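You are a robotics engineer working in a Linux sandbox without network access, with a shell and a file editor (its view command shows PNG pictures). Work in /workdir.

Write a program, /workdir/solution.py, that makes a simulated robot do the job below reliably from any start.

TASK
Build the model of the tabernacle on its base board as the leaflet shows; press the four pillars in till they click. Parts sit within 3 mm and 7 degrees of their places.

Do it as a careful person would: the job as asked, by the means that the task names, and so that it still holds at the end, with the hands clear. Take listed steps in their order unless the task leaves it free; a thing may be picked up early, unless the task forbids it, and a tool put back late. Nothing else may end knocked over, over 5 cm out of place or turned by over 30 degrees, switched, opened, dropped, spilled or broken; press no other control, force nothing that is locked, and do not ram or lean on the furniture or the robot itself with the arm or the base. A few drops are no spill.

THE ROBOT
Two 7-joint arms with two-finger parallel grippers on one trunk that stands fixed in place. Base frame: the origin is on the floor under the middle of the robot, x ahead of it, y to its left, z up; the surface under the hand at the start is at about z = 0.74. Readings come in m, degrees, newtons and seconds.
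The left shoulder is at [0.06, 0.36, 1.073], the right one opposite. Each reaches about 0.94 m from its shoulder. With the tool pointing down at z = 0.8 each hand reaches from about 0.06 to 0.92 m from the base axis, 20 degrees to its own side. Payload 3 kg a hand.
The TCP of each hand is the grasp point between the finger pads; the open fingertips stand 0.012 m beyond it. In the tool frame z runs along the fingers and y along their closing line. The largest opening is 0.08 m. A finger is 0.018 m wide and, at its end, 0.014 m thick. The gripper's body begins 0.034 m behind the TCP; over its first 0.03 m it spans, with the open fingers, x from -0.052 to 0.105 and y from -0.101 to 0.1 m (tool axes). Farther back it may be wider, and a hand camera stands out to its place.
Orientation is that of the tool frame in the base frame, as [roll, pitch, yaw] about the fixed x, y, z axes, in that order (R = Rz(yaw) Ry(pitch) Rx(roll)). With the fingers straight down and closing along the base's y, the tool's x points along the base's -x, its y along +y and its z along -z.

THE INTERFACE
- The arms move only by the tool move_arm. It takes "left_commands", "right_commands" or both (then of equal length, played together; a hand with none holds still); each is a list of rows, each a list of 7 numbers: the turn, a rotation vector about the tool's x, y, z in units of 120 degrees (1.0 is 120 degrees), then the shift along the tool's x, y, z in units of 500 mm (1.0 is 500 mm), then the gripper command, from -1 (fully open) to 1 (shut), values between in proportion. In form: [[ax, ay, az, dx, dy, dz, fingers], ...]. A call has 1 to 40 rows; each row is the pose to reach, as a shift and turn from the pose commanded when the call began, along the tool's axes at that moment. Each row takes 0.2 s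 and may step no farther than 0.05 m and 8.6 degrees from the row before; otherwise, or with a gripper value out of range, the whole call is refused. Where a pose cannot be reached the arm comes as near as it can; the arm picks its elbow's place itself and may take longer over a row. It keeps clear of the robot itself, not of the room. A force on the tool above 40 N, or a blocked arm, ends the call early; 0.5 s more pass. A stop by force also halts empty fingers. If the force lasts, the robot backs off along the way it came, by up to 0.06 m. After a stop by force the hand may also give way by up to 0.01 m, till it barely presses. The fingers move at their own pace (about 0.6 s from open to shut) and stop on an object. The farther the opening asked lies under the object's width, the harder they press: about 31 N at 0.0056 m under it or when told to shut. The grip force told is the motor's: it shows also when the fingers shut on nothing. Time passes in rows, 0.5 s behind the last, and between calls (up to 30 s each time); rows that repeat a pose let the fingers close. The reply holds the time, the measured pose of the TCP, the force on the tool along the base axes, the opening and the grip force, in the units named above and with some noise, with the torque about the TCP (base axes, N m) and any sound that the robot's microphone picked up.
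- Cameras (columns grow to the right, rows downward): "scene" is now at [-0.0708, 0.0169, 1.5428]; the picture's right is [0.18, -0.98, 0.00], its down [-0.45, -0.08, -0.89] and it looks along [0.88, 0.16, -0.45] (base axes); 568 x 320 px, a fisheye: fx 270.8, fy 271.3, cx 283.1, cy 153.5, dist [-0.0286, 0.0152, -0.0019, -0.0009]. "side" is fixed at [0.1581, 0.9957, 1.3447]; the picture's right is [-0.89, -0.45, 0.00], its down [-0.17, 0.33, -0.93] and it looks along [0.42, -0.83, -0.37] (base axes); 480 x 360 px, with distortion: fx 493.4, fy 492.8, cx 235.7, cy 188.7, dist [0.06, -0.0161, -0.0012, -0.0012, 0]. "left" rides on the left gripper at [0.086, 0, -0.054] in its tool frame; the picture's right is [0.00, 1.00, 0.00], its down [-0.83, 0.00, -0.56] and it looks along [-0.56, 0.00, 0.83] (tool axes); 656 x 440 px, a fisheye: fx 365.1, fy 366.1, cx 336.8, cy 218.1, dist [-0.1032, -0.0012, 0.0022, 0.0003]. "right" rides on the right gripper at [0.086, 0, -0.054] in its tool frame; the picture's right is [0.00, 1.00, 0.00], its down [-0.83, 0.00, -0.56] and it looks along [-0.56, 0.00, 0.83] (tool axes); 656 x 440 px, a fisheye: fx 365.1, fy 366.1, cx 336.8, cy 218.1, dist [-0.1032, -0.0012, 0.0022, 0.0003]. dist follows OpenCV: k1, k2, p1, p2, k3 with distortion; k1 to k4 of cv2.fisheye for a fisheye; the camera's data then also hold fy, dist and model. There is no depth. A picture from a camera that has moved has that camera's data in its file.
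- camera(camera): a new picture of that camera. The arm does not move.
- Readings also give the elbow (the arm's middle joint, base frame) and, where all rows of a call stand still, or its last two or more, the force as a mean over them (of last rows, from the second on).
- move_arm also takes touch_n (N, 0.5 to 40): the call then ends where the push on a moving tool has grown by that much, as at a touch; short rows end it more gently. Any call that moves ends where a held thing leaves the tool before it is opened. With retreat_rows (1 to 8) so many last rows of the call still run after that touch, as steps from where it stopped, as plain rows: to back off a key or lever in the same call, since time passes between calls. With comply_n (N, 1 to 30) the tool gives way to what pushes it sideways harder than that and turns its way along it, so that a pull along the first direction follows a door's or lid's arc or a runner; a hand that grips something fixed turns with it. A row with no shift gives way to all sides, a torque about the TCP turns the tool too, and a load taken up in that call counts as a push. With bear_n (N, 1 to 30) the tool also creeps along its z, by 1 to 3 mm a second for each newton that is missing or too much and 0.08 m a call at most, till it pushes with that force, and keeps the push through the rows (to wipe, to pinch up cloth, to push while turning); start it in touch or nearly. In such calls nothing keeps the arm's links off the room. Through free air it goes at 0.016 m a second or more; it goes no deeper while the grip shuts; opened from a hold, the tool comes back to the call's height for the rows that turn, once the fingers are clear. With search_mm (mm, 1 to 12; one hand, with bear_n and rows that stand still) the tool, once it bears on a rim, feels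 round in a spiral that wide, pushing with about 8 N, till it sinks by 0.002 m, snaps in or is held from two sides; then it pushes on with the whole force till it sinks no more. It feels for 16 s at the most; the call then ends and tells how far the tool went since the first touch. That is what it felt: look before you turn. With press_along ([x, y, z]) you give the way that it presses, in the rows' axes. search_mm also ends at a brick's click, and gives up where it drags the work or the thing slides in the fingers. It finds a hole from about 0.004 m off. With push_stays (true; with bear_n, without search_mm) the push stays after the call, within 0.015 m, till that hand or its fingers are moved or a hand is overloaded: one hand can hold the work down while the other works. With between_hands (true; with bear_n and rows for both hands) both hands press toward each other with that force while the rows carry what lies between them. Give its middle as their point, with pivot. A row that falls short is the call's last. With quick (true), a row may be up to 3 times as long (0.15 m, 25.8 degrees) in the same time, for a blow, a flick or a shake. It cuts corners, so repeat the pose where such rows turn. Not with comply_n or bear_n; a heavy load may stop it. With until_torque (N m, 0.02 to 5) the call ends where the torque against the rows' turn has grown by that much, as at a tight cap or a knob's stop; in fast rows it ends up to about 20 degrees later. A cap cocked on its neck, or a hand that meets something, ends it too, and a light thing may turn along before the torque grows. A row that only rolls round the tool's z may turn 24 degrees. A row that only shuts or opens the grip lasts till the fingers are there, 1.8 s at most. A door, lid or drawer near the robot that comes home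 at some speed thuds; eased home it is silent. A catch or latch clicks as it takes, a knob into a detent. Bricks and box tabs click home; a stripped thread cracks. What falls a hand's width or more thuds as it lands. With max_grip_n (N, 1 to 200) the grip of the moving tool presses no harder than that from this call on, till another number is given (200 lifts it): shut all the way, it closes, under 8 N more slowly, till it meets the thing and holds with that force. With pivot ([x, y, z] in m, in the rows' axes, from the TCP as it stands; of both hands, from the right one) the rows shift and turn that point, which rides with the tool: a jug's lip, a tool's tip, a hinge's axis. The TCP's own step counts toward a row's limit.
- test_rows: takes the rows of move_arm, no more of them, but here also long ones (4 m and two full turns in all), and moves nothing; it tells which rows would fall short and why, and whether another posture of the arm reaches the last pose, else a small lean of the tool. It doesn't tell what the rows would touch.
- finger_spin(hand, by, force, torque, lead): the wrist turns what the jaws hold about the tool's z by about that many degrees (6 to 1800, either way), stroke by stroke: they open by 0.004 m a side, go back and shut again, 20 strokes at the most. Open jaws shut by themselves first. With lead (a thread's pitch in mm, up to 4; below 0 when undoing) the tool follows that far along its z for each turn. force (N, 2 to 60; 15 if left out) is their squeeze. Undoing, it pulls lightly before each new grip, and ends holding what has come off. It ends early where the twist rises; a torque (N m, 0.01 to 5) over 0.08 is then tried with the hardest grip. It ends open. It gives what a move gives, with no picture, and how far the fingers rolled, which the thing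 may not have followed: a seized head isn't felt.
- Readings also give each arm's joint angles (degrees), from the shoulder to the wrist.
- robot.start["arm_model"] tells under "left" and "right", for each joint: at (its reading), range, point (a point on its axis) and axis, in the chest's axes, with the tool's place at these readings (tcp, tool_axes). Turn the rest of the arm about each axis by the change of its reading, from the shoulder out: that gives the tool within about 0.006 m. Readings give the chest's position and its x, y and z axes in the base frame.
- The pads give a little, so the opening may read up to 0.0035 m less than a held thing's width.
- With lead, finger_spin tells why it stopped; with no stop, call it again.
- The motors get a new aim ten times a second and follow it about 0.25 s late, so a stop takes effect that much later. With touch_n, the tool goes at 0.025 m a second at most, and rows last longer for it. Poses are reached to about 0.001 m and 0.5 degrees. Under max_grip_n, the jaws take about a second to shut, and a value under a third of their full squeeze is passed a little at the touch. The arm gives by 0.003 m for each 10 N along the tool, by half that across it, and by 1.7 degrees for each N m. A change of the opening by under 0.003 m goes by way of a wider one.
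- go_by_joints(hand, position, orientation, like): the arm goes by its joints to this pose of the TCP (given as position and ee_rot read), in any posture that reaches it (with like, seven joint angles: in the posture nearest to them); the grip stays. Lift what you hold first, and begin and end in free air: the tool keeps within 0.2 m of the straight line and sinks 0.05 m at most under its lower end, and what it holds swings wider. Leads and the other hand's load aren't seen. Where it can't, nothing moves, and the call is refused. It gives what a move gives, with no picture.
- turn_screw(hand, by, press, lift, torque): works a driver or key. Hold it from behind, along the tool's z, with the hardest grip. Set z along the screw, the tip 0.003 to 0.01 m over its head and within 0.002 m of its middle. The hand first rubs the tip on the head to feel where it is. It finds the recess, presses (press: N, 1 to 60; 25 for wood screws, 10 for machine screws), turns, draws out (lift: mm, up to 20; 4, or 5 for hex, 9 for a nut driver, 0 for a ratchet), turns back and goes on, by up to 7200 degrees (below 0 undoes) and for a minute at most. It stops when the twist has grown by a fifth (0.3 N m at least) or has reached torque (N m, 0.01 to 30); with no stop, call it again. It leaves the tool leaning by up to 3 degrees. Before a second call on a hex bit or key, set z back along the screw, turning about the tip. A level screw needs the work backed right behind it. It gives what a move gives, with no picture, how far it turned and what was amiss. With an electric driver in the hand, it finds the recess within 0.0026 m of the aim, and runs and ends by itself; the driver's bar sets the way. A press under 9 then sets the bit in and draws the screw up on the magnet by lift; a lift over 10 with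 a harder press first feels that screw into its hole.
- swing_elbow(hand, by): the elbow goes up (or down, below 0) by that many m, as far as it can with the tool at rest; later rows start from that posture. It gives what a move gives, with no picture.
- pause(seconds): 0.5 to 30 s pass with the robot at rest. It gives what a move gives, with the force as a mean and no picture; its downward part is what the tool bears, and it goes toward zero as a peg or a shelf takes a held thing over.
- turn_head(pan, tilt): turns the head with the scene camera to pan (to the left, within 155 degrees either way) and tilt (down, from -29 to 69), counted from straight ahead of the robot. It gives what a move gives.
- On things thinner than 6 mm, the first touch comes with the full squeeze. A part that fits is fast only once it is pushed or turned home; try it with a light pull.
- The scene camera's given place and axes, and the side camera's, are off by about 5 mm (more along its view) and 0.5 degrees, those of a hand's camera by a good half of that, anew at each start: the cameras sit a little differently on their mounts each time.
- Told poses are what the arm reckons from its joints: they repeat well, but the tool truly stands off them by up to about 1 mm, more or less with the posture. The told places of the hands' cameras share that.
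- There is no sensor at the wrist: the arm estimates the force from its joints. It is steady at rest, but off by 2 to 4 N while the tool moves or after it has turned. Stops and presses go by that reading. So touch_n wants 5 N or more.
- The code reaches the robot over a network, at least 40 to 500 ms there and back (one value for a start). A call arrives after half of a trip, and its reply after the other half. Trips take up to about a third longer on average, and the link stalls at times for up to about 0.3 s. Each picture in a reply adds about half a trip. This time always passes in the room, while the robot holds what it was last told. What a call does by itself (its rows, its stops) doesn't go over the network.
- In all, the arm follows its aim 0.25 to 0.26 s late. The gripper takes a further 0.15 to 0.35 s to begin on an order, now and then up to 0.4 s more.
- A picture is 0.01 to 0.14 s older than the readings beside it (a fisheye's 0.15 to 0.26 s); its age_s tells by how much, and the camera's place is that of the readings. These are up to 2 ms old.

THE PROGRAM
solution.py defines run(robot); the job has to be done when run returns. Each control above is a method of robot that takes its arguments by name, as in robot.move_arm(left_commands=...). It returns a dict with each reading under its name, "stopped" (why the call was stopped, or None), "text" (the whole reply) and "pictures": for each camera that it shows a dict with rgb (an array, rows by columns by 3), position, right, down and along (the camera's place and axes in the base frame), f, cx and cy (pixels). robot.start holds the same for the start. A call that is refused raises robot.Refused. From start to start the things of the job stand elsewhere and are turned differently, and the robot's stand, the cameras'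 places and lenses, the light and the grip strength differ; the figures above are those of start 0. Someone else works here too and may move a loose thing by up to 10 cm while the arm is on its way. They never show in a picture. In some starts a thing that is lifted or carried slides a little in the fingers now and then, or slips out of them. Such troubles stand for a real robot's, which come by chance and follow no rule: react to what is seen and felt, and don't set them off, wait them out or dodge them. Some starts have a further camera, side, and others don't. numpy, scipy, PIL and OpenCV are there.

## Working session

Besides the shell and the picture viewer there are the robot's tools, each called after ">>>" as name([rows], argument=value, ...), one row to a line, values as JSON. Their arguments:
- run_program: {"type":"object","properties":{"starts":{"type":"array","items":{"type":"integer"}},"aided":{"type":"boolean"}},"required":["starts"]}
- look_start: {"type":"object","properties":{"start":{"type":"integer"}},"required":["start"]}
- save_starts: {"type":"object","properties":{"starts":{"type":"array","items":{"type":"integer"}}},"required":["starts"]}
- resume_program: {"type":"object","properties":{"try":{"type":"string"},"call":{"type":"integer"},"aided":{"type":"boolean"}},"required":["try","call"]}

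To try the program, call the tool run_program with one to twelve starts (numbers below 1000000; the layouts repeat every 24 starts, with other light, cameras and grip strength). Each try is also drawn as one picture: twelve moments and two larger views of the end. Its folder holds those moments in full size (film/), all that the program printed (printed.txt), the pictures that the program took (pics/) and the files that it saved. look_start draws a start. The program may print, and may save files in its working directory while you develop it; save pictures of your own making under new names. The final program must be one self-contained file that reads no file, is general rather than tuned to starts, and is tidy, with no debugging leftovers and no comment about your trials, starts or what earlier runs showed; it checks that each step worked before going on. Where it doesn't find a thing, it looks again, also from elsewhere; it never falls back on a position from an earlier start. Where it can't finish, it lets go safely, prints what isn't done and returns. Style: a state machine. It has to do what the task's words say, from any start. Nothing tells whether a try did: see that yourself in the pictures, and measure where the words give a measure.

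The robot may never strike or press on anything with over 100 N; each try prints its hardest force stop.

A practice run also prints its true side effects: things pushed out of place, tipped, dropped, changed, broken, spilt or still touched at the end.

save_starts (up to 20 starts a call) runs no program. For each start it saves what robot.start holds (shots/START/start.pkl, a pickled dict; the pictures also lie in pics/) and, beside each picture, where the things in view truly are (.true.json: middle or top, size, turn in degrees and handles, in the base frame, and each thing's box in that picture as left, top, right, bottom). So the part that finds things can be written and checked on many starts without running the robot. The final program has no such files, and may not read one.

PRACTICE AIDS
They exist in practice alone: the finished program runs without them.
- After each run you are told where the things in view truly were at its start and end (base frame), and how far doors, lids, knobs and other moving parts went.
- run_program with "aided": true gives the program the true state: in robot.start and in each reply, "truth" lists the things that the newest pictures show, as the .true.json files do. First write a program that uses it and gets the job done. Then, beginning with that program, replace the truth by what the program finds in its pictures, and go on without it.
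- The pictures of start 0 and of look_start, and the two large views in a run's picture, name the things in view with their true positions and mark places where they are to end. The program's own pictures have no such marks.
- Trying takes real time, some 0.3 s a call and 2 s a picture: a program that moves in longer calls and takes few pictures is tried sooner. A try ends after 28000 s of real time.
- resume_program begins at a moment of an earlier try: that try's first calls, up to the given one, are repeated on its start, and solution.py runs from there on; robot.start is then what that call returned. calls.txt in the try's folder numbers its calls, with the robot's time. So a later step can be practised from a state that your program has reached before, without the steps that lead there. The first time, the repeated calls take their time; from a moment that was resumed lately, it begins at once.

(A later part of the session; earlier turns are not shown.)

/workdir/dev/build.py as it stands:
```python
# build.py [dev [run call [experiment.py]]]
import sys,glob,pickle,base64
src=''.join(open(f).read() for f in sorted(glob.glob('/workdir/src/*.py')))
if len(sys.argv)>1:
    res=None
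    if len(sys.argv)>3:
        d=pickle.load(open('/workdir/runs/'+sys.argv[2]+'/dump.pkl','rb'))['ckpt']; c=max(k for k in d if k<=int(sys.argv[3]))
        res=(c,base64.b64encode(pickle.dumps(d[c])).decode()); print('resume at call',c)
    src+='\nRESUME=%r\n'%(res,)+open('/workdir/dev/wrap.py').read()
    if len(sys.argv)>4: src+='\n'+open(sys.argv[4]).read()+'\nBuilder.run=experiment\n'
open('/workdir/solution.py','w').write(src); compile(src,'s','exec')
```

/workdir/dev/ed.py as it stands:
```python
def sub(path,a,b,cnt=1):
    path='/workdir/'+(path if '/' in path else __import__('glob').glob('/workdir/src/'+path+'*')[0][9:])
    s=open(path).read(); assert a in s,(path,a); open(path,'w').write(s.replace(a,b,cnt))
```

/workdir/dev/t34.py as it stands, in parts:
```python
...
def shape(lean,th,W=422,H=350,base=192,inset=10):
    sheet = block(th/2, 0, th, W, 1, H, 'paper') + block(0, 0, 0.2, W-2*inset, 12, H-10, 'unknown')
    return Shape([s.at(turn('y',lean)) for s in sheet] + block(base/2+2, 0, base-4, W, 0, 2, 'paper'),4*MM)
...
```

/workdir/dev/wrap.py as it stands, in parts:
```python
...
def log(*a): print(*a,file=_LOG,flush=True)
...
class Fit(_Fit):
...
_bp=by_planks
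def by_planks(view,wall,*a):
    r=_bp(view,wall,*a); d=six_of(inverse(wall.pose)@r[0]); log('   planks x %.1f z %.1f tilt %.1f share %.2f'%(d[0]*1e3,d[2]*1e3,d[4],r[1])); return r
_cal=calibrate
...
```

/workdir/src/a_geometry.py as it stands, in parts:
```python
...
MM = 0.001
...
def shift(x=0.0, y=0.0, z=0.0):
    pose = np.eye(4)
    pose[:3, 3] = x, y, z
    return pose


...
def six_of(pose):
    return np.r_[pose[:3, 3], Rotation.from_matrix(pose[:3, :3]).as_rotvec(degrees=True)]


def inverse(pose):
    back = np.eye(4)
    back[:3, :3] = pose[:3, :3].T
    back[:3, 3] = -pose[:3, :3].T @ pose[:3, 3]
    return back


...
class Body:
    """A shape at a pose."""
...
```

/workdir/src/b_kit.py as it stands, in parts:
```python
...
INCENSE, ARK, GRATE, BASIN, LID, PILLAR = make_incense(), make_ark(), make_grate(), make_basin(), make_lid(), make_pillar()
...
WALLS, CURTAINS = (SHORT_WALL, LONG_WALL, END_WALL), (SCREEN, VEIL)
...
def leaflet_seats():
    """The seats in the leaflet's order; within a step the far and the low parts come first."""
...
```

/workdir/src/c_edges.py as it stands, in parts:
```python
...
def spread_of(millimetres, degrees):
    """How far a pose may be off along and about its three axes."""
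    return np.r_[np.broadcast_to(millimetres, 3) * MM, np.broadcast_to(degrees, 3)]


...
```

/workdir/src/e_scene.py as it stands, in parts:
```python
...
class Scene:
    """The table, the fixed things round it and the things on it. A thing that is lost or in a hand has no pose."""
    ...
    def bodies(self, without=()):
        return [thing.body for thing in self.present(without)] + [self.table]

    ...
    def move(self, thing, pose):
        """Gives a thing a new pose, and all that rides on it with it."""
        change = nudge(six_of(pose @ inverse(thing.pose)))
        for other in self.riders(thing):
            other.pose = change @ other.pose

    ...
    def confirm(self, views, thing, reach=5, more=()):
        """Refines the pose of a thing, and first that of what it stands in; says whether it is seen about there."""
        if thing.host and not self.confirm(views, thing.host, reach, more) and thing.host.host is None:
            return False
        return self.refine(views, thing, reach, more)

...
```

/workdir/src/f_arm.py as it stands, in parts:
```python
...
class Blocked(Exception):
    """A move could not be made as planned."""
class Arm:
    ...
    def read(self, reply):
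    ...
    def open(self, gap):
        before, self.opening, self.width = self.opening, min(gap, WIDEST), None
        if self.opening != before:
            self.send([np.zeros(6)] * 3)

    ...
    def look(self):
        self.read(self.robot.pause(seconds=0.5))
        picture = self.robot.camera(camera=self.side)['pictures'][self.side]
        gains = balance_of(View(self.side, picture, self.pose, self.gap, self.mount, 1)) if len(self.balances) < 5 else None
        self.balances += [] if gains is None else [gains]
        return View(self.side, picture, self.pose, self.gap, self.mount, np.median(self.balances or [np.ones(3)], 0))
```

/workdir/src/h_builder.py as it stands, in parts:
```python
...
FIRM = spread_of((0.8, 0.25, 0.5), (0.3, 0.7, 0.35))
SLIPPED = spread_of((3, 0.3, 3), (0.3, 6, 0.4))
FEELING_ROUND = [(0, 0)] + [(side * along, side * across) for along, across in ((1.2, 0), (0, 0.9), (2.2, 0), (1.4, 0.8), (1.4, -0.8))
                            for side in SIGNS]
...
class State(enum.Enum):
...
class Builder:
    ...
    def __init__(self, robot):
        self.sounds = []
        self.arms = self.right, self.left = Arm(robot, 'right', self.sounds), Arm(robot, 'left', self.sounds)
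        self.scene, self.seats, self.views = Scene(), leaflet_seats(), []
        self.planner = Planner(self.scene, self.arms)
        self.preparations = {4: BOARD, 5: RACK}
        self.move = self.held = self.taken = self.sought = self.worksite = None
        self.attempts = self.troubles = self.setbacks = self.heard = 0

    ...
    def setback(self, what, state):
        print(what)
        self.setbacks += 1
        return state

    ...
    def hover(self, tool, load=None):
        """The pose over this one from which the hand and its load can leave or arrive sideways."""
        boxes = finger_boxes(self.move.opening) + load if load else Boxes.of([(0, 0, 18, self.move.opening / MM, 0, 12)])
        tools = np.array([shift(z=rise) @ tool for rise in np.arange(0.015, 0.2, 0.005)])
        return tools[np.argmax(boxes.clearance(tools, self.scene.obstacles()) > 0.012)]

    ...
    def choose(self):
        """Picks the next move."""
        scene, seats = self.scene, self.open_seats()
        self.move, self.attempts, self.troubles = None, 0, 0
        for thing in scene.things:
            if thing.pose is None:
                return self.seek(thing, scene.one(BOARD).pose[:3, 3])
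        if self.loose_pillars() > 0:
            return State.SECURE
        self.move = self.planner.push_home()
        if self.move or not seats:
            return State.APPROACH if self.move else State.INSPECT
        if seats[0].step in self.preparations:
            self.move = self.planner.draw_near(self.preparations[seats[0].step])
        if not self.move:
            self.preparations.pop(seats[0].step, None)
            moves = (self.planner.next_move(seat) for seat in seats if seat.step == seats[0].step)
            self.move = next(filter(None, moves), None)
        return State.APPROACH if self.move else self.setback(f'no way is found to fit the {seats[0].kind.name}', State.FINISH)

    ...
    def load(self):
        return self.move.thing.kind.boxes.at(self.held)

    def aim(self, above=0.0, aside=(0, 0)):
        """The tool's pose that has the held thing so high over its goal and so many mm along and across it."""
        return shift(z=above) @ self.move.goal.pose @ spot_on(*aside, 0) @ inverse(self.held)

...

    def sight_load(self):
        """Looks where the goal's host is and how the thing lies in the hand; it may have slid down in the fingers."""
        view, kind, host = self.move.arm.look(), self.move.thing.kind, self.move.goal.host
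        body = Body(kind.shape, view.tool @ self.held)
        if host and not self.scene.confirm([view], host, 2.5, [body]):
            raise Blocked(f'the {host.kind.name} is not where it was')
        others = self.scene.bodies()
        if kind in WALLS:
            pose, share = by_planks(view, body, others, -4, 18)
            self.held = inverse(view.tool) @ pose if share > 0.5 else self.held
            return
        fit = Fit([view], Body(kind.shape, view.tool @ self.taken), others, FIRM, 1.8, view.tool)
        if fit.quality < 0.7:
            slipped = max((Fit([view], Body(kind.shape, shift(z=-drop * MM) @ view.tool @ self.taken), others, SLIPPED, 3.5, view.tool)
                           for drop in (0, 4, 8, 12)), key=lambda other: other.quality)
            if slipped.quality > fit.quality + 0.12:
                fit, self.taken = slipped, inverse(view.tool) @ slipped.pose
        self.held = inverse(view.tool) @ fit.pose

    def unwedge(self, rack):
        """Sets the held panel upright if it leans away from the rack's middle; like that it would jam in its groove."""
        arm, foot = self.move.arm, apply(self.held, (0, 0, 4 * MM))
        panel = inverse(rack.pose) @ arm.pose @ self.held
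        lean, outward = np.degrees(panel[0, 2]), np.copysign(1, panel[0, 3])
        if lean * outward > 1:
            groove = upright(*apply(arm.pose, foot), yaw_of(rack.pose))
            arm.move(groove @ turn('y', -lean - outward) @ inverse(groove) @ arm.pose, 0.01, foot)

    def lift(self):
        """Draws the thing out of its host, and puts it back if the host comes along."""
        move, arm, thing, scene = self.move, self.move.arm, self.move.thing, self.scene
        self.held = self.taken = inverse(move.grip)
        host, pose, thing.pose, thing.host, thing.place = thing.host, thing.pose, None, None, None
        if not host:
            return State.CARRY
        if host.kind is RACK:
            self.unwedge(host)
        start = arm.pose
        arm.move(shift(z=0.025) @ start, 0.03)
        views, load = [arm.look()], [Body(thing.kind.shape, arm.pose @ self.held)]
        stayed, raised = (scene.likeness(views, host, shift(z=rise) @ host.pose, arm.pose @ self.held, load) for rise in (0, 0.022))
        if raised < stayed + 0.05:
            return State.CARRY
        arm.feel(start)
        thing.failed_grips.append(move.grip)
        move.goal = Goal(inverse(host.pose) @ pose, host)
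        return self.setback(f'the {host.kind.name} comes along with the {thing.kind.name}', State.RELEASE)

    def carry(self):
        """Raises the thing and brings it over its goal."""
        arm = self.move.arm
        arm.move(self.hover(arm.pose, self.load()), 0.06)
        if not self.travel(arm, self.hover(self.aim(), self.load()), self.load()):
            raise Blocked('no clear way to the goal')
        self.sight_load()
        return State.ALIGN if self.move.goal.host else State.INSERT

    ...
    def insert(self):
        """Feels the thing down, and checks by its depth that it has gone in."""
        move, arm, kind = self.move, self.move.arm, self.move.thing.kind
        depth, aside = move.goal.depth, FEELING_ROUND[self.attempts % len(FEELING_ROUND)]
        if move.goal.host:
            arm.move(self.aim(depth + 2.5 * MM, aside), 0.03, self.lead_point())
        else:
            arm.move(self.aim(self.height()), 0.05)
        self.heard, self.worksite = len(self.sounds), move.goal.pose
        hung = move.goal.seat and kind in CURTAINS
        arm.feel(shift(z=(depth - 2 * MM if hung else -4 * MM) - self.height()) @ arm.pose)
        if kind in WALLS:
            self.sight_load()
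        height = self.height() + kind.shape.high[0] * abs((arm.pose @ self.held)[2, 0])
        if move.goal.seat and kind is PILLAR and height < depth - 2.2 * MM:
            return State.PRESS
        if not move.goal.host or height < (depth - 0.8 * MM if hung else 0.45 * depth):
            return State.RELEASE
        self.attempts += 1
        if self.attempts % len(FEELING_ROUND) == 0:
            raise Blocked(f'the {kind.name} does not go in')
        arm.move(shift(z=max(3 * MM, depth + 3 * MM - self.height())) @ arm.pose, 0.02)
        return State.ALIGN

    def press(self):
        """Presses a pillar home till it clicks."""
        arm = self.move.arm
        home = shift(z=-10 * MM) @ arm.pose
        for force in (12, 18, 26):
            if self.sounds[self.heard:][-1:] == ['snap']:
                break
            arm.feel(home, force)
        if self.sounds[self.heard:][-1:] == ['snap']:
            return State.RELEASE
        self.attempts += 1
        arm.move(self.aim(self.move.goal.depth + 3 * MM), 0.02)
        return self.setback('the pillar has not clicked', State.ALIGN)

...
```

```bash
cd /workdir && cat > /tmp/e.py <<'EOF'
import sys; sys.path.insert(0,'dev')
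from ed import sub
s=open('src/h_builder.py').read()
a=s.index('    def sight_load(self):'); b=s.index('    def unwedge(')
s=s[:a]+'''    def sight(self):
        """Looks where the goal's host is and how the thing lies in the hand."""
        view, host = self.move.arm.look(), self.move.goal.host
        if host and not self.scene.confirm([view], host, 2.5, [Body(self.move.thing.kind.shape, view.tool @ self.held)]):
            raise Blocked(f'the {host.kind.name} is not where it was')
        self.sight_load(view)

    def sight_load(self, view):
        """Finds how the thing lies in the hand; it may have slid down in the fingers or turned between them."""
        kind, others, pose = self.move.thing.kind, self.scene.bodies(), view.tool @ self.taken
        if kind in WALLS:
            inertia = 0 if self.held is self.taken else 3
            self.held = inverse(view.tool) @ by_planks(view, Body(kind.shape, view.tool @ self.held), others, inertia)
            return
        fit = Fit([view], Body(kind.shape, pose), others, FIRM, 1.8, view.tool)
        if fit.quality < 0.7:
            fits = [Fit([view], Body(kind.shape, shift(z=-drop * MM) @ pose), others, SLIPPED, 3.5, view.tool) for drop in (0, 4, 8, 12)]
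            moved = max(fits + [Fit([view], Body(kind.shape, pose), others, TWISTED, 1.8)], key=lambda other: other.quality)
            if moved.quality > fit.quality + 0.12:
                fit, self.taken = moved, inverse(view.tool) @ moved.pose
        self.held = inverse(view.tool) @ fit.pose

'''+s[b:]
open('src/h_builder.py','w').write(s)
sub('h',"FEELING_ROUND =","TWISTED = spread_of((0.5, 0.5, 0.4), (0.4, 0.4, 5))\nFEELING_ROUND =")
sub('h',"""            raise Blocked('no clear way to the goal')
        self.sight_load()""","""            raise Blocked('no clear way to the goal')
        self.sight()""")
sub('h',"""                break
            self.sight_load()""","""                break
            self.sight()""")
sub('h',"""        if kind in WALLS:
            self.sight_load()
        height = self.height() + kind.shape.high[0] * abs((arm.pose @ self.held)[2, 0])
        if move.goal.seat and kind is PILLAR and height < depth - 2.2 * MM:
            return State.PRESS
        if not move.goal.host or height < (depth - 0.8 * MM if hung else 0.45 * depth):
            return State.RELEASE
        self.attempts += 1
        if self.attempts % len(FEELING_ROUND) == 0:
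""","""        if kind in WALLS:
            self.sight()
        sunk = depth - self.height() - kind.shape.high[0] * abs((arm.pose @ self.held)[2, 0])
        self.touches.append(arm.pose[2, 3])
        deeper = max(self.touches) - self.touches[-1]
        if move.goal.seat and kind is PILLAR and (sunk > 2.2 * MM or deeper > 3 * MM):
            return State.PRESS
        if not move.goal.host or (sunk > 0.8 * MM if hung else sunk > 0.55 * depth or deeper > 0.7 * depth):
            return State.RELEASE
        if len(self.touches) % len(FEELING_ROUND) == 0:
""")
sub('h',"FEELING_ROUND[self.attempts % len(FEELING_ROUND)]","FEELING_ROUND[len(self.touches) % len(FEELING_ROUND)]")
sub('h',"""        self.attempts += 1
        arm.move(self.aim(self.move.goal.depth + 3 * MM), 0.02)""","""        arm.move(self.aim(self.move.goal.depth + 3 * MM), 0.02)""")
sub('h',"""        \"\"\"Feels the thing down, and checks by its depth that it has gone in.\"\"\"""","""        \"\"\"Feels the thing down. It has gone in if it is seen to be deep enough, or comes much deeper than at an earlier touch.\"\"\"""")
sub('h',"self.attempts = self.troubles = self.setbacks = self.heard = 0","self.troubles = self.setbacks = self.heard = 0")
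sub('h',"self.scene, self.seats, self.views = Scene(), leaflet_seats(), []","self.scene, self.seats, self.views, self.touches = Scene(), leaflet_seats(), [], []")
sub('h',"self.move, self.attempts, self.troubles = None, 0, 0","self.move, self.troubles = None, 0")
sub('h',"""        arm = self.move.arm
        arm.move(self.hover(arm.pose, self.load()), 0.06)""","""        arm, self.touches = self.move.arm, []
        arm.move(self.hover(arm.pose, self.load()), 0.06)""")
sub('h',"""        if raised < stayed + 0.05:
            return State.CARRY""","""        if raised < stayed + 0.05:
            if thing.kind in WALLS:
                self.sight_load(views[0])
            return State.CARRY""")
sub('dev/wrap.py',"""r=_bp(view,wall,*a); d=six_of(inverse(wall.pose)@r[0]); log('   planks x %.1f z %.1f tilt %.1f share %.2f'%(d[0]*1e3,d[2]*1e3,d[4],r[1])); return r""",
"""r=_bp(view,wall,*a); d=six_of(inverse(wall.pose)@r); log('   planks x %.1f z %.1f tilt %.1f'%(d[0]*1e3,d[2]*1e3,d[4]) if r is not wall.pose else '   planks none'); return r""")
EOF
python3 /tmp/e.py && grep -n "attempts" src/*.py; python3 dev/build.py dev 032_start122 686
```

```text
resume at call 686
```

```bash
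cd /workdir && cat > /tmp/e.py <<'EOF'
import sys; sys.path.insert(0,'dev')
from ed import sub
sub('h',"""        arm.move(self.aim(self.move.goal.depth + 3 * MM), 0.02)
        return self.setback('the pillar has not clicked', State.ALIGN)""","""        arm.move(self.aim(self.move.goal.depth + 3 * MM), 0.02)
        return self.setback('the pillar has not clicked', State.ALIGN if len(self.touches) < 3 else State.RECOVER)""")
EOF
python3 /tmp/e.py; python3 dev/build.py dev 032_start122 686
```

```text
resume at call 686
```

>>> resume_program(try="032_start122", call=686)

```text
start 122: the program ran to its end; ended at 1457 s after 216 calls; force stops 0; side effects: none; picture: runs/033_start122/film.png
truly, at the start (base frame, m): model base board middle [0.798, -0.198, 0.755], turned -89.0 degrees; model ark middle [0.621, -0.156, 0.752], turned 151.0 degrees; winged ark lid middle [0.657, -0.102, 0.753], turned 94.0 degrees; incense altar middle [0.669, -0.306, 0.757], turned -87.0 degrees; showbread table middle [0.627, -0.258, 0.756], turned -177.0 degrees; seven-branched lampstand middle [0.682, -0.037, 0.764], turned 55.0 degrees; laver foot middle [0.625, -0.012, 0.753], turned 116.0 degrees; laver basin middle [0.805, -0.58, 0.749], turned -13.0 degrees; bronze altar middle [0.796, -0.472, 0.757], turned 134.0 degrees; fire grate middle [0.676, -0.532, 0.754], turned -80.0 degrees; end wall panel middle [0.731, 0.081, 0.783], turned -83.0 degrees; short wall panel middle [0.662, 0.073, 0.783], turned -83.0 degrees; short wall panel middle [0.766, 0.085, 0.783], turned -83.0 degrees; long wall panel middle [0.697, 0.077, 0.783], turned -83.0 degrees; long wall panel middle [0.801, 0.089, 0.783], turned -83.0 degrees; purple veil panel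 middle [0.836, 0.093, 0.78], turned -83.0 degrees
truly, at the end (base frame, m): model base board middle [0.776, -0.197, 0.755], turned -88.0 degrees; model ark middle [0.772, -0.071, 0.767], turned -88.0 degrees; winged ark lid middle [0.773, -0.071, 0.786], turned 92.0 degrees; incense altar middle [0.775, -0.144, 0.772], turned 2.0 degrees; showbread table middle [0.796, -0.2, 0.771], turned -88.0 degrees; seven-branched lampstand middle [0.756, -0.202, 0.779], turned 92.0 degrees; laver foot middle [0.779, -0.293, 0.768], turned 43.0 degrees; laver basin middle [0.78, -0.293, 0.784], turned 3.0 degrees; bronze altar middle [0.781, -0.345, 0.772], turned -178.0 degrees; fire grate middle [0.781, -0.345, 0.792], turned -88.0 degrees; end wall panel middle [0.771, -0.033, 0.798], turned -178.0 degrees; short wall panel middle [0.818, -0.069, 0.798], turned -88.0 degrees; short wall panel middle [0.726, -0.072, 0.798], turned -88.0 degrees; long wall panel middle [0.822, -0.183, 0.798], turned 92.0 degrees; long wall panel middle [0.73, -0.186, 0.798], turned -88.0 degrees; purple veil panel middle [0.773, -0.114, 0.81], turned -178.0 degrees
calls 902 sim 1457 s real 411 s open seats 0
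```

```bash
cd /workdir && ls runs | tail -3 && python3 dev/lg.py 033_start122 686 2000 f | grep -v '^\(RELEASE\|APPROACH\|GRASP\|CHECK\)' | sed 's/B r2[^;]*;//; s/panel rack r[^;]*;//g' | cut -c1-200 | head -50
```

```text
032_start128
032_start129
033_start122

CHOOSE 686 => left short wall seat cost 1.2 slant 15 open 5/19 at [731.1 81. 745.3] to [725.8 -72.4 759.7] (0s);
LIFT 702 |p2 panel rack hand r4 q0.90 [0 0.1 -0.2] [0 0 0] n440; panel rack hand r4 q0.15 [-2.7 -0.1 -1.3] [-1.4 -0.3 -0.5] n436; planks x -0.9 z -0.5 tilt 0.5;
CARRY 705 |p3  planks x 0.0 z 0.0 tilt 0.0;
ALIGN 711 feel -> [-0.1 -0.7 13.4] F [0.2 -0.6 -0.1] gap 4.6; |p4  planks x 0.0 z 0.0 tilt 0.0;
INSERT 715 feel -> [0.5 -0.2 0.5] F [-0.4 0.3 0.3] gap 4.6; |p5  planks x 0.0 z 0.0 tilt 0.0;
CHOOSE 726 => left long wall SLIDE cost 2.8 slant 0 open 5/19 at [766. 86. 745.9] to [689.2 77.1 745.9] (0s);
SLIDE 738 |p9 
CHOOSE 743 => right long wall seat cost 0.6 slant 0 open 5/19 at [689.2 76.7 745.8] to [729.8 -186.2 760.5] (0s);
LIFT 758 |p12 panel rack hand r4 q0.88 [0.2 0.1 -0.2] [0.1 0.2 0] n498; panel rack hand r4 q0.19 [-4.1 -1.5 -2.1] [0.7 -3.8 -1.1] n523; planks x 0.4 z -0.2 tilt 0.0;
CARRY 761 |p13  planks x 0.0 z 0.0 tilt 0.0;
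ALIGN 767 feel -> [-0.5 0.4 13.1] F [0.3 1.4 0.9] gap 4.6; |p14  planks x 0.0 z 0.0 tilt 0.0;
INSERT 771 feel -> [0.3 -0.1 0.6] F [-1.6 0.8 -0.6] gap 4.6; |p15  planks x 0.0 z 0.0 tilt 0.0;
CHOOSE 781 => left purple veil SLIDE cost 3.2 slant 0 open 14/22 at [724. 81.3 745.3] to [684.4 76.7 745.3] (0s);
SLIDE 795 |p19 
CHOOSE 800 => right red screen seat cost 2.9 slant 5 open 14/22 at [720.3 81. 745.6] to [777.8 -254.6 773.5] (0s);
LIFT 818 |p22 panel rack hand r4 q0.87 [0 -0.3 0.2] [0 0.1 0.1] n431; panel rack hand r4 q0.20 [-0.9 2. -0.5] [-0.4 -0.1 -0.2] n333;
CARRY 821 |p23  red screen hand r2 q0.72 [-0.2 0 0] [0.1 0.2 0.1] n114;
ALIGN 826 feel -> [-0.5 0.9 15.3] F [1.1 1. 1.9] gap 12.9; |p24  red screen hand r2 q0.68 [-0.3 -0.1 0] [0 0.1 0] n83; red screen hand r4 q0.68 [-0.6 -0.1 0.4] [0 -0.1 0] n83; red screen hand r4 q0.66
INSERT 830 feel -> [-0.2 0.2 10.6] F [1.8 -1. 0.9] gap 12.9;
CHOOSE 837 => right purple veil seat cost 0.1 slant 4 open 14/36 at [685.2 76.8 745.] to [773.2 -114.9 773.8] (0s);
LIFT 850 |p28 panel rack hand r4 q0.91 [0 -0.7 -0.3] [0 -0.1 -0.1] n633; panel rack hand r4 q0.16 [-4.1 -0.5 -2.9] [1.1 -3.6 -1.1] n627;
CARRY 853 |p29  purple veil hand r2 q0.77 [-0.4 -0.1 0] [0.1 -0.1 0] n101;
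ALIGN 858 feel -> [-0.4 -0.7 14.9] F [1. 0.1 2.] gap 12.9; |p30  purple veil hand r2 q0.71 [-0.4 -0.1 -0.1] [0 0 -0.1] n78;
INSERT 862 feel -> [-0.1 1.1 9.8] F [1.3 0.8 -0.8] gap 12.9;
CHOOSE 872 => right panel rack SLIDE cost 3.0 slant 0 open 36/58 at [615.8 67.5 740.7] to [766.4 85. 740.7] (0s);
SLIDE 883 |p34 
CHOOSE 889
INSPECT 889 |p35 |p36 |p37 B r5 q0.79 [0.1 0.4 0] [-0.1 -0.1 0] n723; short wall r2 q0.92 [0.3 -0.5 0.1] [0.1 0.2 -0.3] n123; long wall r2 q0.94 [-0.5 0.6 0] [-0.1 -0.1 0] n154; end wall r2 q0.89 [0.4
FINISH 899
```

```bash
cd /workdir && python3 dev/build.py dev && cp solution.py dev/sol_034.py
```

```text
(no output)
```

>>> run_program(starts=[130,131,132,133,134,135,136,137,138,139])

```text
start 130: the program ran to its end; ended at 1461 s after 957 calls; force stops 0; side effects: none; picture: runs/034_start130/film.png
truly, at the start (base frame, m): model base board middle [0.732, -0.178, 0.755], turned -91.0 degrees; model ark middle [0.582, -0.102, 0.752], turned 170.0 degrees; winged ark lid middle [0.592, -0.299, 0.753], turned -156.0 degrees; incense altar middle [0.593, 0.143, 0.757], turned 122.0 degrees; showbread table middle [0.773, -0.421, 0.756], turned 47.0 degrees; seven-branched lampstand middle [0.576, -0.247, 0.764], turned -159.0 degrees; laver foot middle [0.568, -0.172, 0.753], turned -56.0 degrees; laver basin middle [0.836, -0.55, 0.749], turned -78.0 degrees; bronze altar middle [0.817, -0.478, 0.757], turned 92.0 degrees; fire grate middle [0.726, -0.529, 0.754], turned -160.0 degrees; end wall panel middle [0.74, 0.117, 0.783], turned -99.0 degrees; short wall panel middle [0.671, 0.128, 0.783], turned -99.0 degrees; short wall panel middle [0.775, 0.111, 0.783], turned -99.0 degrees; long wall panel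 middle [0.706, 0.122, 0.783], turned -99.0 degrees; long wall panel middle [0.809, 0.105, 0.783], turned -99.0 degrees; purple veil panel middle [0.844, 0.099, 0.78], turned -99.0 degrees
truly, at the end (base frame, m): model base board middle [0.731, -0.179, 0.755], turned -91.0 degrees; model ark middle [0.734, -0.053, 0.767], turned 89.0 degrees; winged ark lid middle [0.734, -0.052, 0.786], turned -91.0 degrees; incense altar middle [0.732, -0.126, 0.772], turned 89.0 degrees; showbread table middle [0.751, -0.183, 0.771], turned 88.0 degrees; seven-branched lampstand middle [0.711, -0.182, 0.779], turned -91.0 degrees; laver foot middle [0.729, -0.275, 0.768], turned -73.0 degrees; laver basin middle [0.729, -0.275, 0.784], turned 100.0 degrees; bronze altar middle [0.728, -0.328, 0.772], turned 179.0 degrees; fire grate middle [0.728, -0.327, 0.792], turned 178.0 degrees; end wall panel middle [0.734, -0.014, 0.798], turned 179.0 degrees; short wall panel middle [0.78, -0.054, 0.798], turned -91.0 degrees; short wall panel middle [0.688, -0.051, 0.798], turned -91.0 degrees; long wall panel middle [0.777, -0.168, 0.798], turned -91.0 degrees; long wall panel middle [0.685, -0.165, 0.798], turned -91.0 degrees; purple veil panel middle [0.732, -0.097, 0.81], turned 179.0 degrees
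calls 957 sim 1460 s real 1555 s open seats 0

start 131: the program ran to its end; ended at 1234 s after 937 calls; force stops 0; side effects: none; picture: runs/034_start131/film.png
truly, at the start (base frame, m): model base board middle [0.734, -0.116, 0.755], turned -92.0 degrees; model ark middle [0.597, 0.063, 0.752], turned -138.0 degrees; winged ark lid middle [0.702, -0.462, 0.753], turned 64.0 degrees; incense altar middle [0.597, -0.263, 0.757], turned 143.0 degrees; showbread table middle [0.753, -0.371, 0.756], turned 61.0 degrees; seven-branched lampstand middle [0.58, -0.072, 0.764], turned 157.0 degrees; laver foot middle [0.563, 0.207, 0.753], turned -90.0 degrees; laver basin middle [0.878, -0.461, 0.749], turned -15.0 degrees; bronze altar middle [0.801, -0.454, 0.757], turned -65.0 degrees; fire grate middle [0.595, -0.161, 0.754], turned 50.0 degrees; end wall panel middle [0.699, 0.186, 0.783], turned -90.0 degrees; short wall panel middle [0.629, 0.185, 0.783], turned -90.0 degrees; short wall panel middle [0.734, 0.186, 0.783], turned -90.0 degrees; long wall panel middle [0.664, 0.186, 0.783], turned -90.0 degrees; long wall panel middle [0.769, 0.186, 0.783], turned -90.0 degrees; purple veil panel middle [0.804, 0.186, 0.78], turned -90.0 degrees
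truly, at the end (base frame, m): model base board middle [0.692, -0.115, 0.755], turned -92.0 degrees; model ark middle [0.695, 0.01, 0.767], turned -92.0 degrees; winged ark lid middle [0.696, 0.01, 0.786], turned 89.0 degrees; incense altar middle [0.693, -0.064, 0.772], turned 178.0 degrees; showbread table middle [0.712, -0.12, 0.771], turned 88.0 degrees; seven-branched lampstand middle [0.672, -0.119, 0.779], turned 88.0 degrees; laver foot middle [0.69, -0.212, 0.768], turned -152.0 degrees; laver basin middle [0.69, -0.212, 0.784], turned -74.0 degrees; bronze altar middle [0.688, -0.264, 0.772], turned -2.0 degrees; fire grate middle [0.689, -0.264, 0.792], turned -2.0 degrees; end wall panel middle [0.696, 0.048, 0.798], turned 178.0 degrees; short wall panel middle [0.649, 0.011, 0.798], turned -92.0 degrees; short wall panel middle [0.741, 0.009, 0.798], turned -92.0 degrees; long wall panel middle [0.738, -0.104, 0.798], turned -92.0 degrees; long wall panel middle [0.646, -0.102, 0.798], turned -91.0 degrees; purple veil panel middle [0.693, -0.033, 0.81], turned 178.0 degrees
calls 937 sim 1234 s real 1335 s open seats 0

start 132: the program ran to its end; ended at 1274 s after 988 calls; force stops 1, the hardest at 40 N; side effects: none; picture: runs/034_start132/film.png
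truly, at the start (base frame, m): model base board middle [0.744, -0.128, 0.755], turned -85.0 degrees; model ark middle [0.568, 0.087, 0.752], turned -70.0 degrees; winged ark lid middle [0.766, -0.421, 0.753], turned 134.0 degrees; incense altar middle [0.559, -0.097, 0.757], turned 55.0 degrees; showbread table middle [0.545, -0.029, 0.756], turned 8.0 degrees; seven-branched lampstand middle [0.835, -0.405, 0.764], turned 169.0 degrees; laver foot middle [0.584, 0.222, 0.753], turned 20.0 degrees; laver basin middle [0.815, -0.473, 0.749], turned 166.0 degrees; bronze altar middle [0.587, -0.203, 0.757], turned 141.0 degrees; fire grate middle [0.619, -0.401, 0.754], turned 71.0 degrees; end wall panel middle [0.719, 0.142, 0.783], turned -84.0 degrees; short wall panel middle [0.649, 0.135, 0.783], turned -84.0 degrees; short wall panel middle [0.754, 0.146, 0.783], turned -84.0 degrees; long wall panel middle [0.684, 0.139, 0.783], turned -84.0 degrees; long wall panel middle [0.789, 0.15, 0.783], turned -84.0 degrees; purple veil panel middle [0.823, 0.153, 0.78], turned -84.0 degrees
truly, at the end (base frame, m): model base board middle [0.701, -0.129, 0.755], turned -85.0 degrees; model ark middle [0.689, -0.004, 0.767], turned -85.0 degrees; winged ark lid middle [0.689, -0.004, 0.786], turned 95.0 degrees; incense altar middle [0.696, -0.077, 0.772], turned 96.0 degrees; showbread table middle [0.721, -0.131, 0.771], turned -85.0 degrees; seven-branched lampstand middle [0.681, -0.135, 0.779], turned -84.0 degrees; laver foot middle [0.711, -0.225, 0.768], turned -3.0 degrees; laver basin middle [0.711, -0.225, 0.784], turned -170.0 degrees; bronze altar middle [0.715, -0.277, 0.772], turned 95.0 degrees; fire grate middle [0.716, -0.277, 0.792], turned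 95.0 degrees; end wall panel middle [0.685, 0.034, 0.798], turned -174.0 degrees; short wall panel middle [0.643, -0.008, 0.798], turned -84.0 degrees; short wall panel middle [0.735, 0.0, 0.798], turned -85.0 degrees; long wall panel middle [0.746, -0.112, 0.798], turned -85.0 degrees; long wall panel middle [0.654, -0.122, 0.798], turned -85.0 degrees; purple veil panel middle [0.693, -0.048, 0.81], turned -174.0 degrees
[139] a move ended early: the grip on the laver foot is not as it should be
[173] a move ended early: the fingers do not get round the laver foot
[205] a move ended early: the fingers do not get round the laver foot
calls 988 sim 1274 s real 1329 s open seats 0

start 133: the program ran to its end; ended at 1521 s after 926 calls; force stops 0; side effects: none; picture: runs/034_start133/film.png
truly, at the start (base frame, m): model base board middle [0.753, -0.152, 0.755], turned -93.0 degrees; model ark middle [0.622, -0.179, 0.752], turned 9.0 degrees; winged ark lid middle [0.574, -0.173, 0.753], turned 37.0 degrees; incense altar middle [0.618, -0.094, 0.757], turned 118.0 degrees; showbread table middle [0.671, -0.54, 0.756], turned 165.0 degrees; seven-branched lampstand middle [0.691, -0.37, 0.764], turned -178.0 degrees; laver foot middle [0.585, -0.055, 0.753], turned 47.0 degrees; laver basin middle [0.785, -0.409, 0.749], turned 147.0 degrees; bronze altar middle [0.567, -0.262, 0.757], turned 132.0 degrees; fire grate middle [0.884, -0.45, 0.754], turned -90.0 degrees; end wall panel middle [0.715, 0.129, 0.783], turned -81.0 degrees; short wall panel middle [0.646, 0.117, 0.783], turned -81.0 degrees; short wall panel middle [0.749, 0.134, 0.783], turned -81.0 degrees; long wall panel middle [0.68, 0.123, 0.783], turned -81.0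 degrees; long wall panel middle [0.784, 0.14, 0.783], turned -81.0 degrees; purple veil panel middle [0.818, 0.146, 0.78], turned -81.0 degrees
truly, at the end (base frame, m): model base board middle [0.71, -0.153, 0.755], turned -93.0 degrees; model ark middle [0.717, -0.028, 0.767], turned 87.0 degrees; winged ark lid middle [0.717, -0.028, 0.786], turned 87.0 degrees; incense altar middle [0.712, -0.101, 0.772], turned 87.0 degrees; showbread table middle [0.73, -0.159, 0.771], turned -93.0 degrees; seven-branched lampstand middle [0.69, -0.156, 0.779], turned -93.0 degrees; laver foot middle [0.705, -0.25, 0.768], turned 30.0 degrees; laver basin middle [0.705, -0.25, 0.784], turned 160.0 degrees; bronze altar middle [0.702, -0.302, 0.772], turned 87.0 degrees; fire grate middle [0.702, -0.301, 0.792], turned -93.0 degrees; end wall panel middle [0.719, 0.011, 0.798], turned -3.0 degrees; short wall panel middle [0.763, -0.03, 0.798], turned -93.0 degrees; short wall panel middle [0.671, -0.025, 0.798], turned -93.0 degrees; long wall panel middle [0.756, -0.144, 0.798], turned -93.0 degrees; long wall panel middle [0.665, -0.139, 0.798], turned -93.0 degrees; purple veil panel middle [0.714, -0.071, 0.81], turned 177.0 degrees
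[815] the red screen does not stand as it was seen
calls 926 sim 1520 s real 1506 s open seats 0

start 134: the program ran to its end; ended at 717 s after 334 calls; force stops 0; side effects: none; picture: runs/034_start134/film.png
truly, at the start (base frame, m): model base board middle [0.756, -0.161, 0.755], turned -90.0 degrees; model ark middle [0.596, 0.055, 0.752], turned 78.0 degrees; winged ark lid middle [0.689, -0.389, 0.753], turned 162.0 degrees; incense altar middle [0.615, -0.276, 0.757], turned -86.0 degrees; showbread table middle [0.549, -0.28, 0.756], turned 139.0 degrees; seven-branched lampstand middle [0.747, -0.391, 0.764], turned -42.0 degrees; laver foot middle [0.645, -0.086, 0.753], turned 47.0 degrees; laver basin middle [0.567, -0.464, 0.749], turned -109.0 degrees; bronze altar middle [0.877, -0.499, 0.757], turned -77.0 degrees; fire grate middle [0.568, -0.343, 0.754], turned -80.0 degrees; end wall panel middle [0.757, 0.139, 0.783], turned -94.0 degrees; short wall panel middle [0.688, 0.144, 0.783], turned -94.0 degrees; short wall panel middle [0.792, 0.137, 0.783], turned -94.0 degrees; long wall panel middle [0.723, 0.142, 0.783], turned -94.0 degrees; long wall panel middle [0.827, 0.134, 0.783], turned -94.0 degrees; purple veil panel middle [0.862, 0.131, 0.78], turned -94.0 degrees
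truly, at the end (base frame, m): model base board middle [0.756, -0.161, 0.755], turned -90.0 degrees; model ark middle [0.757, -0.035, 0.767], turned 90.0 degrees; winged ark lid middle [0.689, -0.389, 0.753], turned 162.0 degrees; incense altar middle [0.756, -0.109, 0.772], turned -90.0 degrees; showbread table middle [0.776, -0.165, 0.771], turned 89.0 degrees; seven-branched lampstand middle [0.736, -0.165, 0.779], turned 90.0 degrees; laver foot middle [0.756, -0.258, 0.768], turned 31.0 degrees; laver basin middle [0.567, -0.464, 0.749], turned -109.0 degrees; bronze altar middle [0.919, -0.55, 0.757], turned -77.0 degrees; fire grate middle [0.568, -0.343, 0.754], turned -80.0 degrees; end wall panel middle [0.757, 0.139, 0.783], turned -94.0 degrees; short wall panel middle [0.688, 0.144, 0.783], turned -94.0 degrees; short wall panel middle [0.792, 0.137, 0.783], turned -94.0 degrees; long wall panel middle [0.723, 0.142, 0.783], turned -94.0 degrees; long wall panel middle [0.827, 0.134, 0.783], turned -94.0 degrees; purple veil panel middle [0.862, 0.131, 0.78], turned -94.0 degrees
[116] the bronze altar is not where it was
[332] no way is found to fit the bronze altar
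not done: bronze altar, fire grate, laver basin, ark lid, pillar, pillar, pillar, pillar, short wall, long wall, end wall, short wall, long wall, red screen, purple veil
calls 334 sim 716 s real 770 s open seats 15

start 135: the program ran to its end; ended at 1103 s after 791 calls; force stops 0; side effects: none; picture: runs/034_start135/film.png
truly, at the start (base frame, m): model base board middle [0.76, -0.167, 0.755], turned -90.0 degrees; model ark middle [0.612, -0.133, 0.752], turned 93.0 degrees; winged ark lid middle [0.564, -0.229, 0.753], turned 142.0 degrees; incense altar middle [0.584, -0.277, 0.757], turned -140.0 degrees; showbread table middle [0.576, -0.35, 0.756], turned 100.0 degrees; seven-branched lampstand middle [0.55, -0.116, 0.764], turned 50.0 degrees; laver foot middle [0.643, 0.001, 0.753], turned 175.0 degrees; laver basin middle [0.632, -0.298, 0.749], turned -100.0 degrees; bronze altar middle [0.597, -0.457, 0.757], turned 104.0 degrees; fire grate middle [0.628, -0.191, 0.754], turned -53.0 degrees; end wall panel middle [0.67, 0.105, 0.783], turned -93.0 degrees; short wall panel middle [0.6, 0.108, 0.783], turned -93.0 degrees; short wall panel middle [0.705, 0.103, 0.783], turned -93.0 degrees; long wall panel middle [0.635, 0.107, 0.783], turned -93.0 degrees; long wall panel middle [0.74, 0.102, 0.783], turned -93.0 degrees; purple veil panel middle [0.775, 0.1, 0.78], turned -93.0 degrees
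truly, at the end (base frame, m): model base board middle [0.719, -0.168, 0.755], turned -89.0 degrees; model ark middle [0.717, -0.042, 0.767], turned 91.0 degrees; winged ark lid middle [0.717, -0.042, 0.786], turned 91.0 degrees; incense altar middle [0.718, -0.116, 0.772], turned -89.0 degrees; showbread table middle [0.74, -0.171, 0.771], turned 91.0 degrees; seven-branched lampstand middle [0.7, -0.172, 0.779], turned 91.0 degrees; laver foot middle [0.721, -0.264, 0.768], turned 177.0 degrees; laver basin middle [0.722, -0.264, 0.784], turned -101.0 degrees; bronze altar middle [0.722, -0.316, 0.772], turned 91.0 degrees; fire grate middle [0.723, -0.316, 0.792], turned -179.0 degrees; end wall panel middle [0.609, 0.11, 0.756], turned -92.0 degrees; short wall panel middle [0.763, -0.041, 0.798], turned -89.0 degrees; short wall panel middle [0.683, 0.105, 0.783], turned -93.0 degrees; long wall panel middle [0.765, -0.154, 0.798], turned -89.0 degrees; long wall panel middle [0.718, 0.103, 0.783], turned -93.0 degrees; purple veil panel middle [0.753, 0.101, 0.78], turned -93.0 degrees
[88] the bronze altar is not where it was
[118] the bronze altar left the hand
[676] the end wall left the hand
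[788] the end wall is not found
not done: end wall, short wall, long wall, red screen, purple veil
calls 791 sim 1103 s real 1106 s open seats 5

start 136: the program ran to its end; ended at 1507 s after 984 calls; force stops 0; side effects: none; picture: runs/034_start136/film.png
truly, at the start (base frame, m): model base board middle [0.747, -0.178, 0.755], turned -86.0 degrees; model ark middle [0.595, -0.022, 0.752], turned 149.0 degrees; winged ark lid middle [0.812, -0.477, 0.753], turned 138.0 degrees; incense altar middle [0.577, -0.259, 0.757], turned -32.0 degrees; showbread table middle [0.627, -0.209, 0.756], turned -108.0 degrees; seven-branched lampstand middle [0.594, -0.128, 0.764], turned 129.0 degrees; laver foot middle [0.834, 0.175, 0.753], turned -131.0 degrees; laver basin middle [0.904, -0.476, 0.749], turned 160.0 degrees; bronze altar middle [0.753, -0.489, 0.757], turned -117.0 degrees; fire grate middle [0.555, -0.333, 0.754], turned -115.0 degrees; end wall panel middle [0.636, 0.094, 0.783], turned -90.0 degrees; short wall panel middle [0.566, 0.094, 0.783], turned -90.0 degrees; short wall panel middle [0.671, 0.093, 0.783], turned -90.0 degrees; long wall panel middle [0.601, 0.094, 0.783], turned -90.0 degrees; long wall panel middle [0.706, 0.093, 0.783], turned -90.0 degrees; purple veil panel middle [0.741, 0.093, 0.78], turned -90.0 degrees
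truly, at the end (base frame, m): model base board middle [0.708, -0.178, 0.755], turned -86.0 degrees; model ark middle [0.699, -0.053, 0.767], turned -86.0 degrees; winged ark lid middle [0.7, -0.053, 0.786], turned -86.0 degrees; incense altar middle [0.704, -0.127, 0.772], turned 4.0 degrees; showbread table middle [0.729, -0.18, 0.771], turned -86.0 degrees; seven-branched lampstand middle [0.689, -0.184, 0.779], turned 94.0 degrees; laver foot middle [0.716, -0.275, 0.768], turned -80.0 degrees; laver basin middle [0.716, -0.274, 0.784], turned 89.0 degrees; bronze altar middle [0.72, -0.326, 0.772], turned -86.0 degrees; fire grate middle [0.72, -0.326, 0.792], turned -86.0 degrees; end wall panel middle [0.696, -0.015, 0.798], turned -175.0 degrees; short wall panel middle [0.745, -0.049, 0.798], turned -86.0 degrees; short wall panel middle [0.653, -0.056, 0.798], turned -86.0 degrees; long wall panel middle [0.753, -0.162, 0.798], turned -86.0 degrees; long wall panel middle [0.662, -0.169, 0.798], turned -86.0 degrees; purple veil panel middle [0.701, -0.097, 0.81], turned -176.0 degrees
[96] the bronze altar is not where it was
calls 984 sim 1507 s real 1535 s open seats 0

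start 137: the program ran to its end; ended at 1122 s after 863 calls; force stops 0; side effects: none; picture: runs/034_start137/film.png
truly, at the start (base frame, m): model base board middle [0.725, -0.156, 0.755], turned -87.0 degrees; model ark middle [0.594, -0.044, 0.752], turned 2.0 degrees; winged ark lid middle [0.812, -0.4, 0.753], turned -85.0 degrees; incense altar middle [0.569, -0.323, 0.757], turned 93.0 degrees; showbread table middle [0.792, -0.512, 0.756], turned 143.0 degrees; seven-branched lampstand middle [0.57, -0.514, 0.764], turned -163.0 degrees; laver foot middle [0.586, 0.011, 0.753], turned 113.0 degrees; laver basin middle [0.757, -0.415, 0.749], turned -25.0 degrees; bronze altar middle [0.598, -0.213, 0.757], turned -8.0 degrees; fire grate middle [0.693, -0.454, 0.754], turned 16.0 degrees; end wall panel middle [0.763, 0.133, 0.783], turned -87.0 degrees; short wall panel middle [0.693, 0.129, 0.783], turned -87.0 degrees; short wall panel middle [0.798, 0.135, 0.783], turned -87.0 degrees; long wall panel middle [0.728, 0.131, 0.783], turned -87.0 degrees; long wall panel middle [0.833, 0.136, 0.783], turned -87.0 degrees; purple veil panel middle [0.868, 0.138, 0.78], turned -87.0 degrees
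truly, at the end (base frame, m): model base board middle [0.681, -0.157, 0.755], turned -86.0 degrees; model ark middle [0.673, -0.031, 0.767], turned -86.0 degrees; winged ark lid middle [0.674, -0.032, 0.786], turned -86.0 degrees; incense altar middle [0.678, -0.105, 0.772], turned -176.0 degrees; showbread table middle [0.702, -0.159, 0.771], turned -86.0 degrees; seven-branched lampstand middle [0.662, -0.162, 0.779], turned -86.0 degrees; laver foot middle [0.689, -0.253, 0.768], turned 87.0 degrees; laver basin middle [0.689, -0.253, 0.784], turned -2.0 degrees; bronze altar middle [0.692, -0.305, 0.772], turned 4.0 degrees; fire grate middle [0.692, -0.305, 0.792], turned 4.0 degrees; end wall panel middle [0.671, 0.007, 0.798], turned -176.0 degrees; short wall panel middle [0.719, -0.028, 0.798], turned -86.0 degrees; short wall panel middle [0.627, -0.034, 0.798], turned -86.0 degrees; long wall panel middle [0.727, -0.141, 0.798], turned -86.0 degrees; long wall panel middle [0.634, -0.148, 0.798], turned -86.0 degrees; purple veil panel middle [0.676, -0.074, 0.81], turned -176.0 degrees
calls 863 sim 1122 s real 1219 s open seats 0

start 138: the program ran to its end; ended at 1308 s after 940 calls; force stops 0; side effects: none; picture: runs/034_start138/film.png
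truly, at the start (base frame, m): model base board middle [0.744, -0.148, 0.755], turned -90.0 degrees; model ark middle [0.597, -0.081, 0.752], turned -48.0 degrees; winged ark lid middle [0.628, -0.529, 0.753], turned -81.0 degrees; incense altar middle [0.603, -0.288, 0.757], turned 179.0 degrees; showbread table middle [0.568, -0.33, 0.756], turned -99.0 degrees; seven-branched lampstand middle [0.76, -0.394, 0.764], turned -92.0 degrees; laver foot middle [0.634, 0.207, 0.753], turned 68.0 degrees; laver basin middle [0.825, -0.44, 0.749], turned -139.0 degrees; bronze altar middle [0.759, -0.536, 0.757], turned 170.0 degrees; fire grate middle [0.77, -0.482, 0.754], turned -167.0 degrees; end wall panel middle [0.633, 0.122, 0.783], turned -87.0 degrees; short wall panel middle [0.563, 0.119, 0.783], turned -87.0 degrees; short wall panel middle [0.668, 0.124, 0.783], turned -87.0 degrees; long wall panel middle [0.598, 0.12, 0.783], turned -87.0 degrees; long wall panel middle [0.703, 0.125, 0.783], turned -87.0 degrees; purple veil panel middle [0.738, 0.127, 0.78], turned -87.0 degrees
truly, at the end (base frame, m): model base board middle [0.703, -0.148, 0.755], turned -90.0 degrees; model ark middle [0.703, -0.022, 0.767], turned -90.0 degrees; winged ark lid middle [0.703, -0.023, 0.786], turned -90.0 degrees; incense altar middle [0.703, -0.096, 0.772], turned -179.0 degrees; showbread table middle [0.724, -0.151, 0.771], turned -90.0 degrees; seven-branched lampstand middle [0.684, -0.152, 0.779], turned -89.0 degrees; laver foot middle [0.704, -0.244, 0.768], turned -36.0 degrees; laver basin middle [0.705, -0.244, 0.784], turned -109.0 degrees; bronze altar middle [0.705, -0.296, 0.772], turned -90.0 degrees; fire grate middle [0.705, -0.296, 0.792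], turned -180.0 degrees; end wall panel middle [0.702, 0.016, 0.798], turned -180.0 degrees; short wall panel middle [0.749, -0.022, 0.798], turned -90.0 degrees; short wall panel middle [0.657, -0.022, 0.798], turned -90.0 degrees; long wall panel middle [0.749, -0.135, 0.798], turned -90.0 degrees; long wall panel middle [0.658, -0.136, 0.798], turned 90.0 degrees; purple veil panel middle [0.704, -0.066, 0.81], turned 180.0 degrees
[801] the long wall left the hand
calls 940 sim 1308 s real 1459 s open seats 0

start 139: the program ran to its end; ended at 1547 s after 1045 calls; force stops 0; side effects: none; picture: runs/034_start139/film.png
truly, at the start (base frame, m): model base board middle [0.756, -0.161, 0.755], turned -88.0 degrees; model ark middle [0.572, -0.246, 0.752], turned 92.0 degrees; winged ark lid middle [0.578, -0.366, 0.753], turned -163.0 degrees; incense altar middle [0.633, -0.105, 0.757], turned -39.0 degrees; showbread table middle [0.618, -0.059, 0.756], turned 57.0 degrees; seven-branched lampstand middle [0.813, -0.406, 0.764], turned 13.0 degrees; laver foot middle [0.861, 0.121, 0.753], turned 79.0 degrees; laver basin middle [0.772, -0.469, 0.749], turned 179.0 degrees; bronze altar middle [0.916, -0.474, 0.757], turned 36.0 degrees; fire grate middle [0.588, -0.552, 0.754], turned -3.0 degrees; end wall panel middle [0.655, 0.13, 0.783], turned -83.0 degrees; short wall panel middle [0.586, 0.122, 0.783], turned -83.0 degrees; short wall panel middle [0.69, 0.135, 0.783], turned -83.0 degrees; long wall panel middle [0.62, 0.126, 0.783], turned -83.0 degrees; long wall panel middle [0.724, 0.139, 0.783], turned -83.0 degrees; purple veil panel middle [0.759, 0.143, 0.78], turned -83.0 degrees
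truly, at the end (base frame, m): model base board middle [0.715, -0.161, 0.755], turned -88.0 degrees; model ark middle [0.711, -0.035, 0.767], turned 92.0 degrees; winged ark lid middle [0.711, -0.036, 0.786], turned -88.0 degrees; incense altar middle [0.713, -0.109, 0.772], turned -88.0 degrees; showbread table middle [0.735, -0.164, 0.771], turned 92.0 degrees; seven-branched lampstand middle [0.695, -0.166, 0.779], turned 92.0 degrees; laver foot middle [0.719, -0.258, 0.768], turned 65.0 degrees; laver basin middle [0.719, -0.257, 0.784], turned -151.0 degrees; bronze altar middle [0.72, -0.309, 0.772], turned 2.0 degrees; fire grate middle [0.721, -0.309, 0.792], turned 92.0 degrees; end wall panel middle [0.709, 0.003, 0.798], turned -178.0 degrees; short wall panel middle [0.664, -0.036, 0.798], turned -88.0 degrees; short wall panel middle [0.756, -0.033, 0.798], turned -88.0 degrees; long wall panel middle [0.76, -0.147, 0.798], turned -88.0 degrees; long wall panel middle [0.668, -0.15, 0.798], turned -88.0 degrees; purple veil panel middle [0.712, -0.078, 0.81], turned -178.0 degrees
calls 1045 sim 1547 s real 1672 s open seats 0
```

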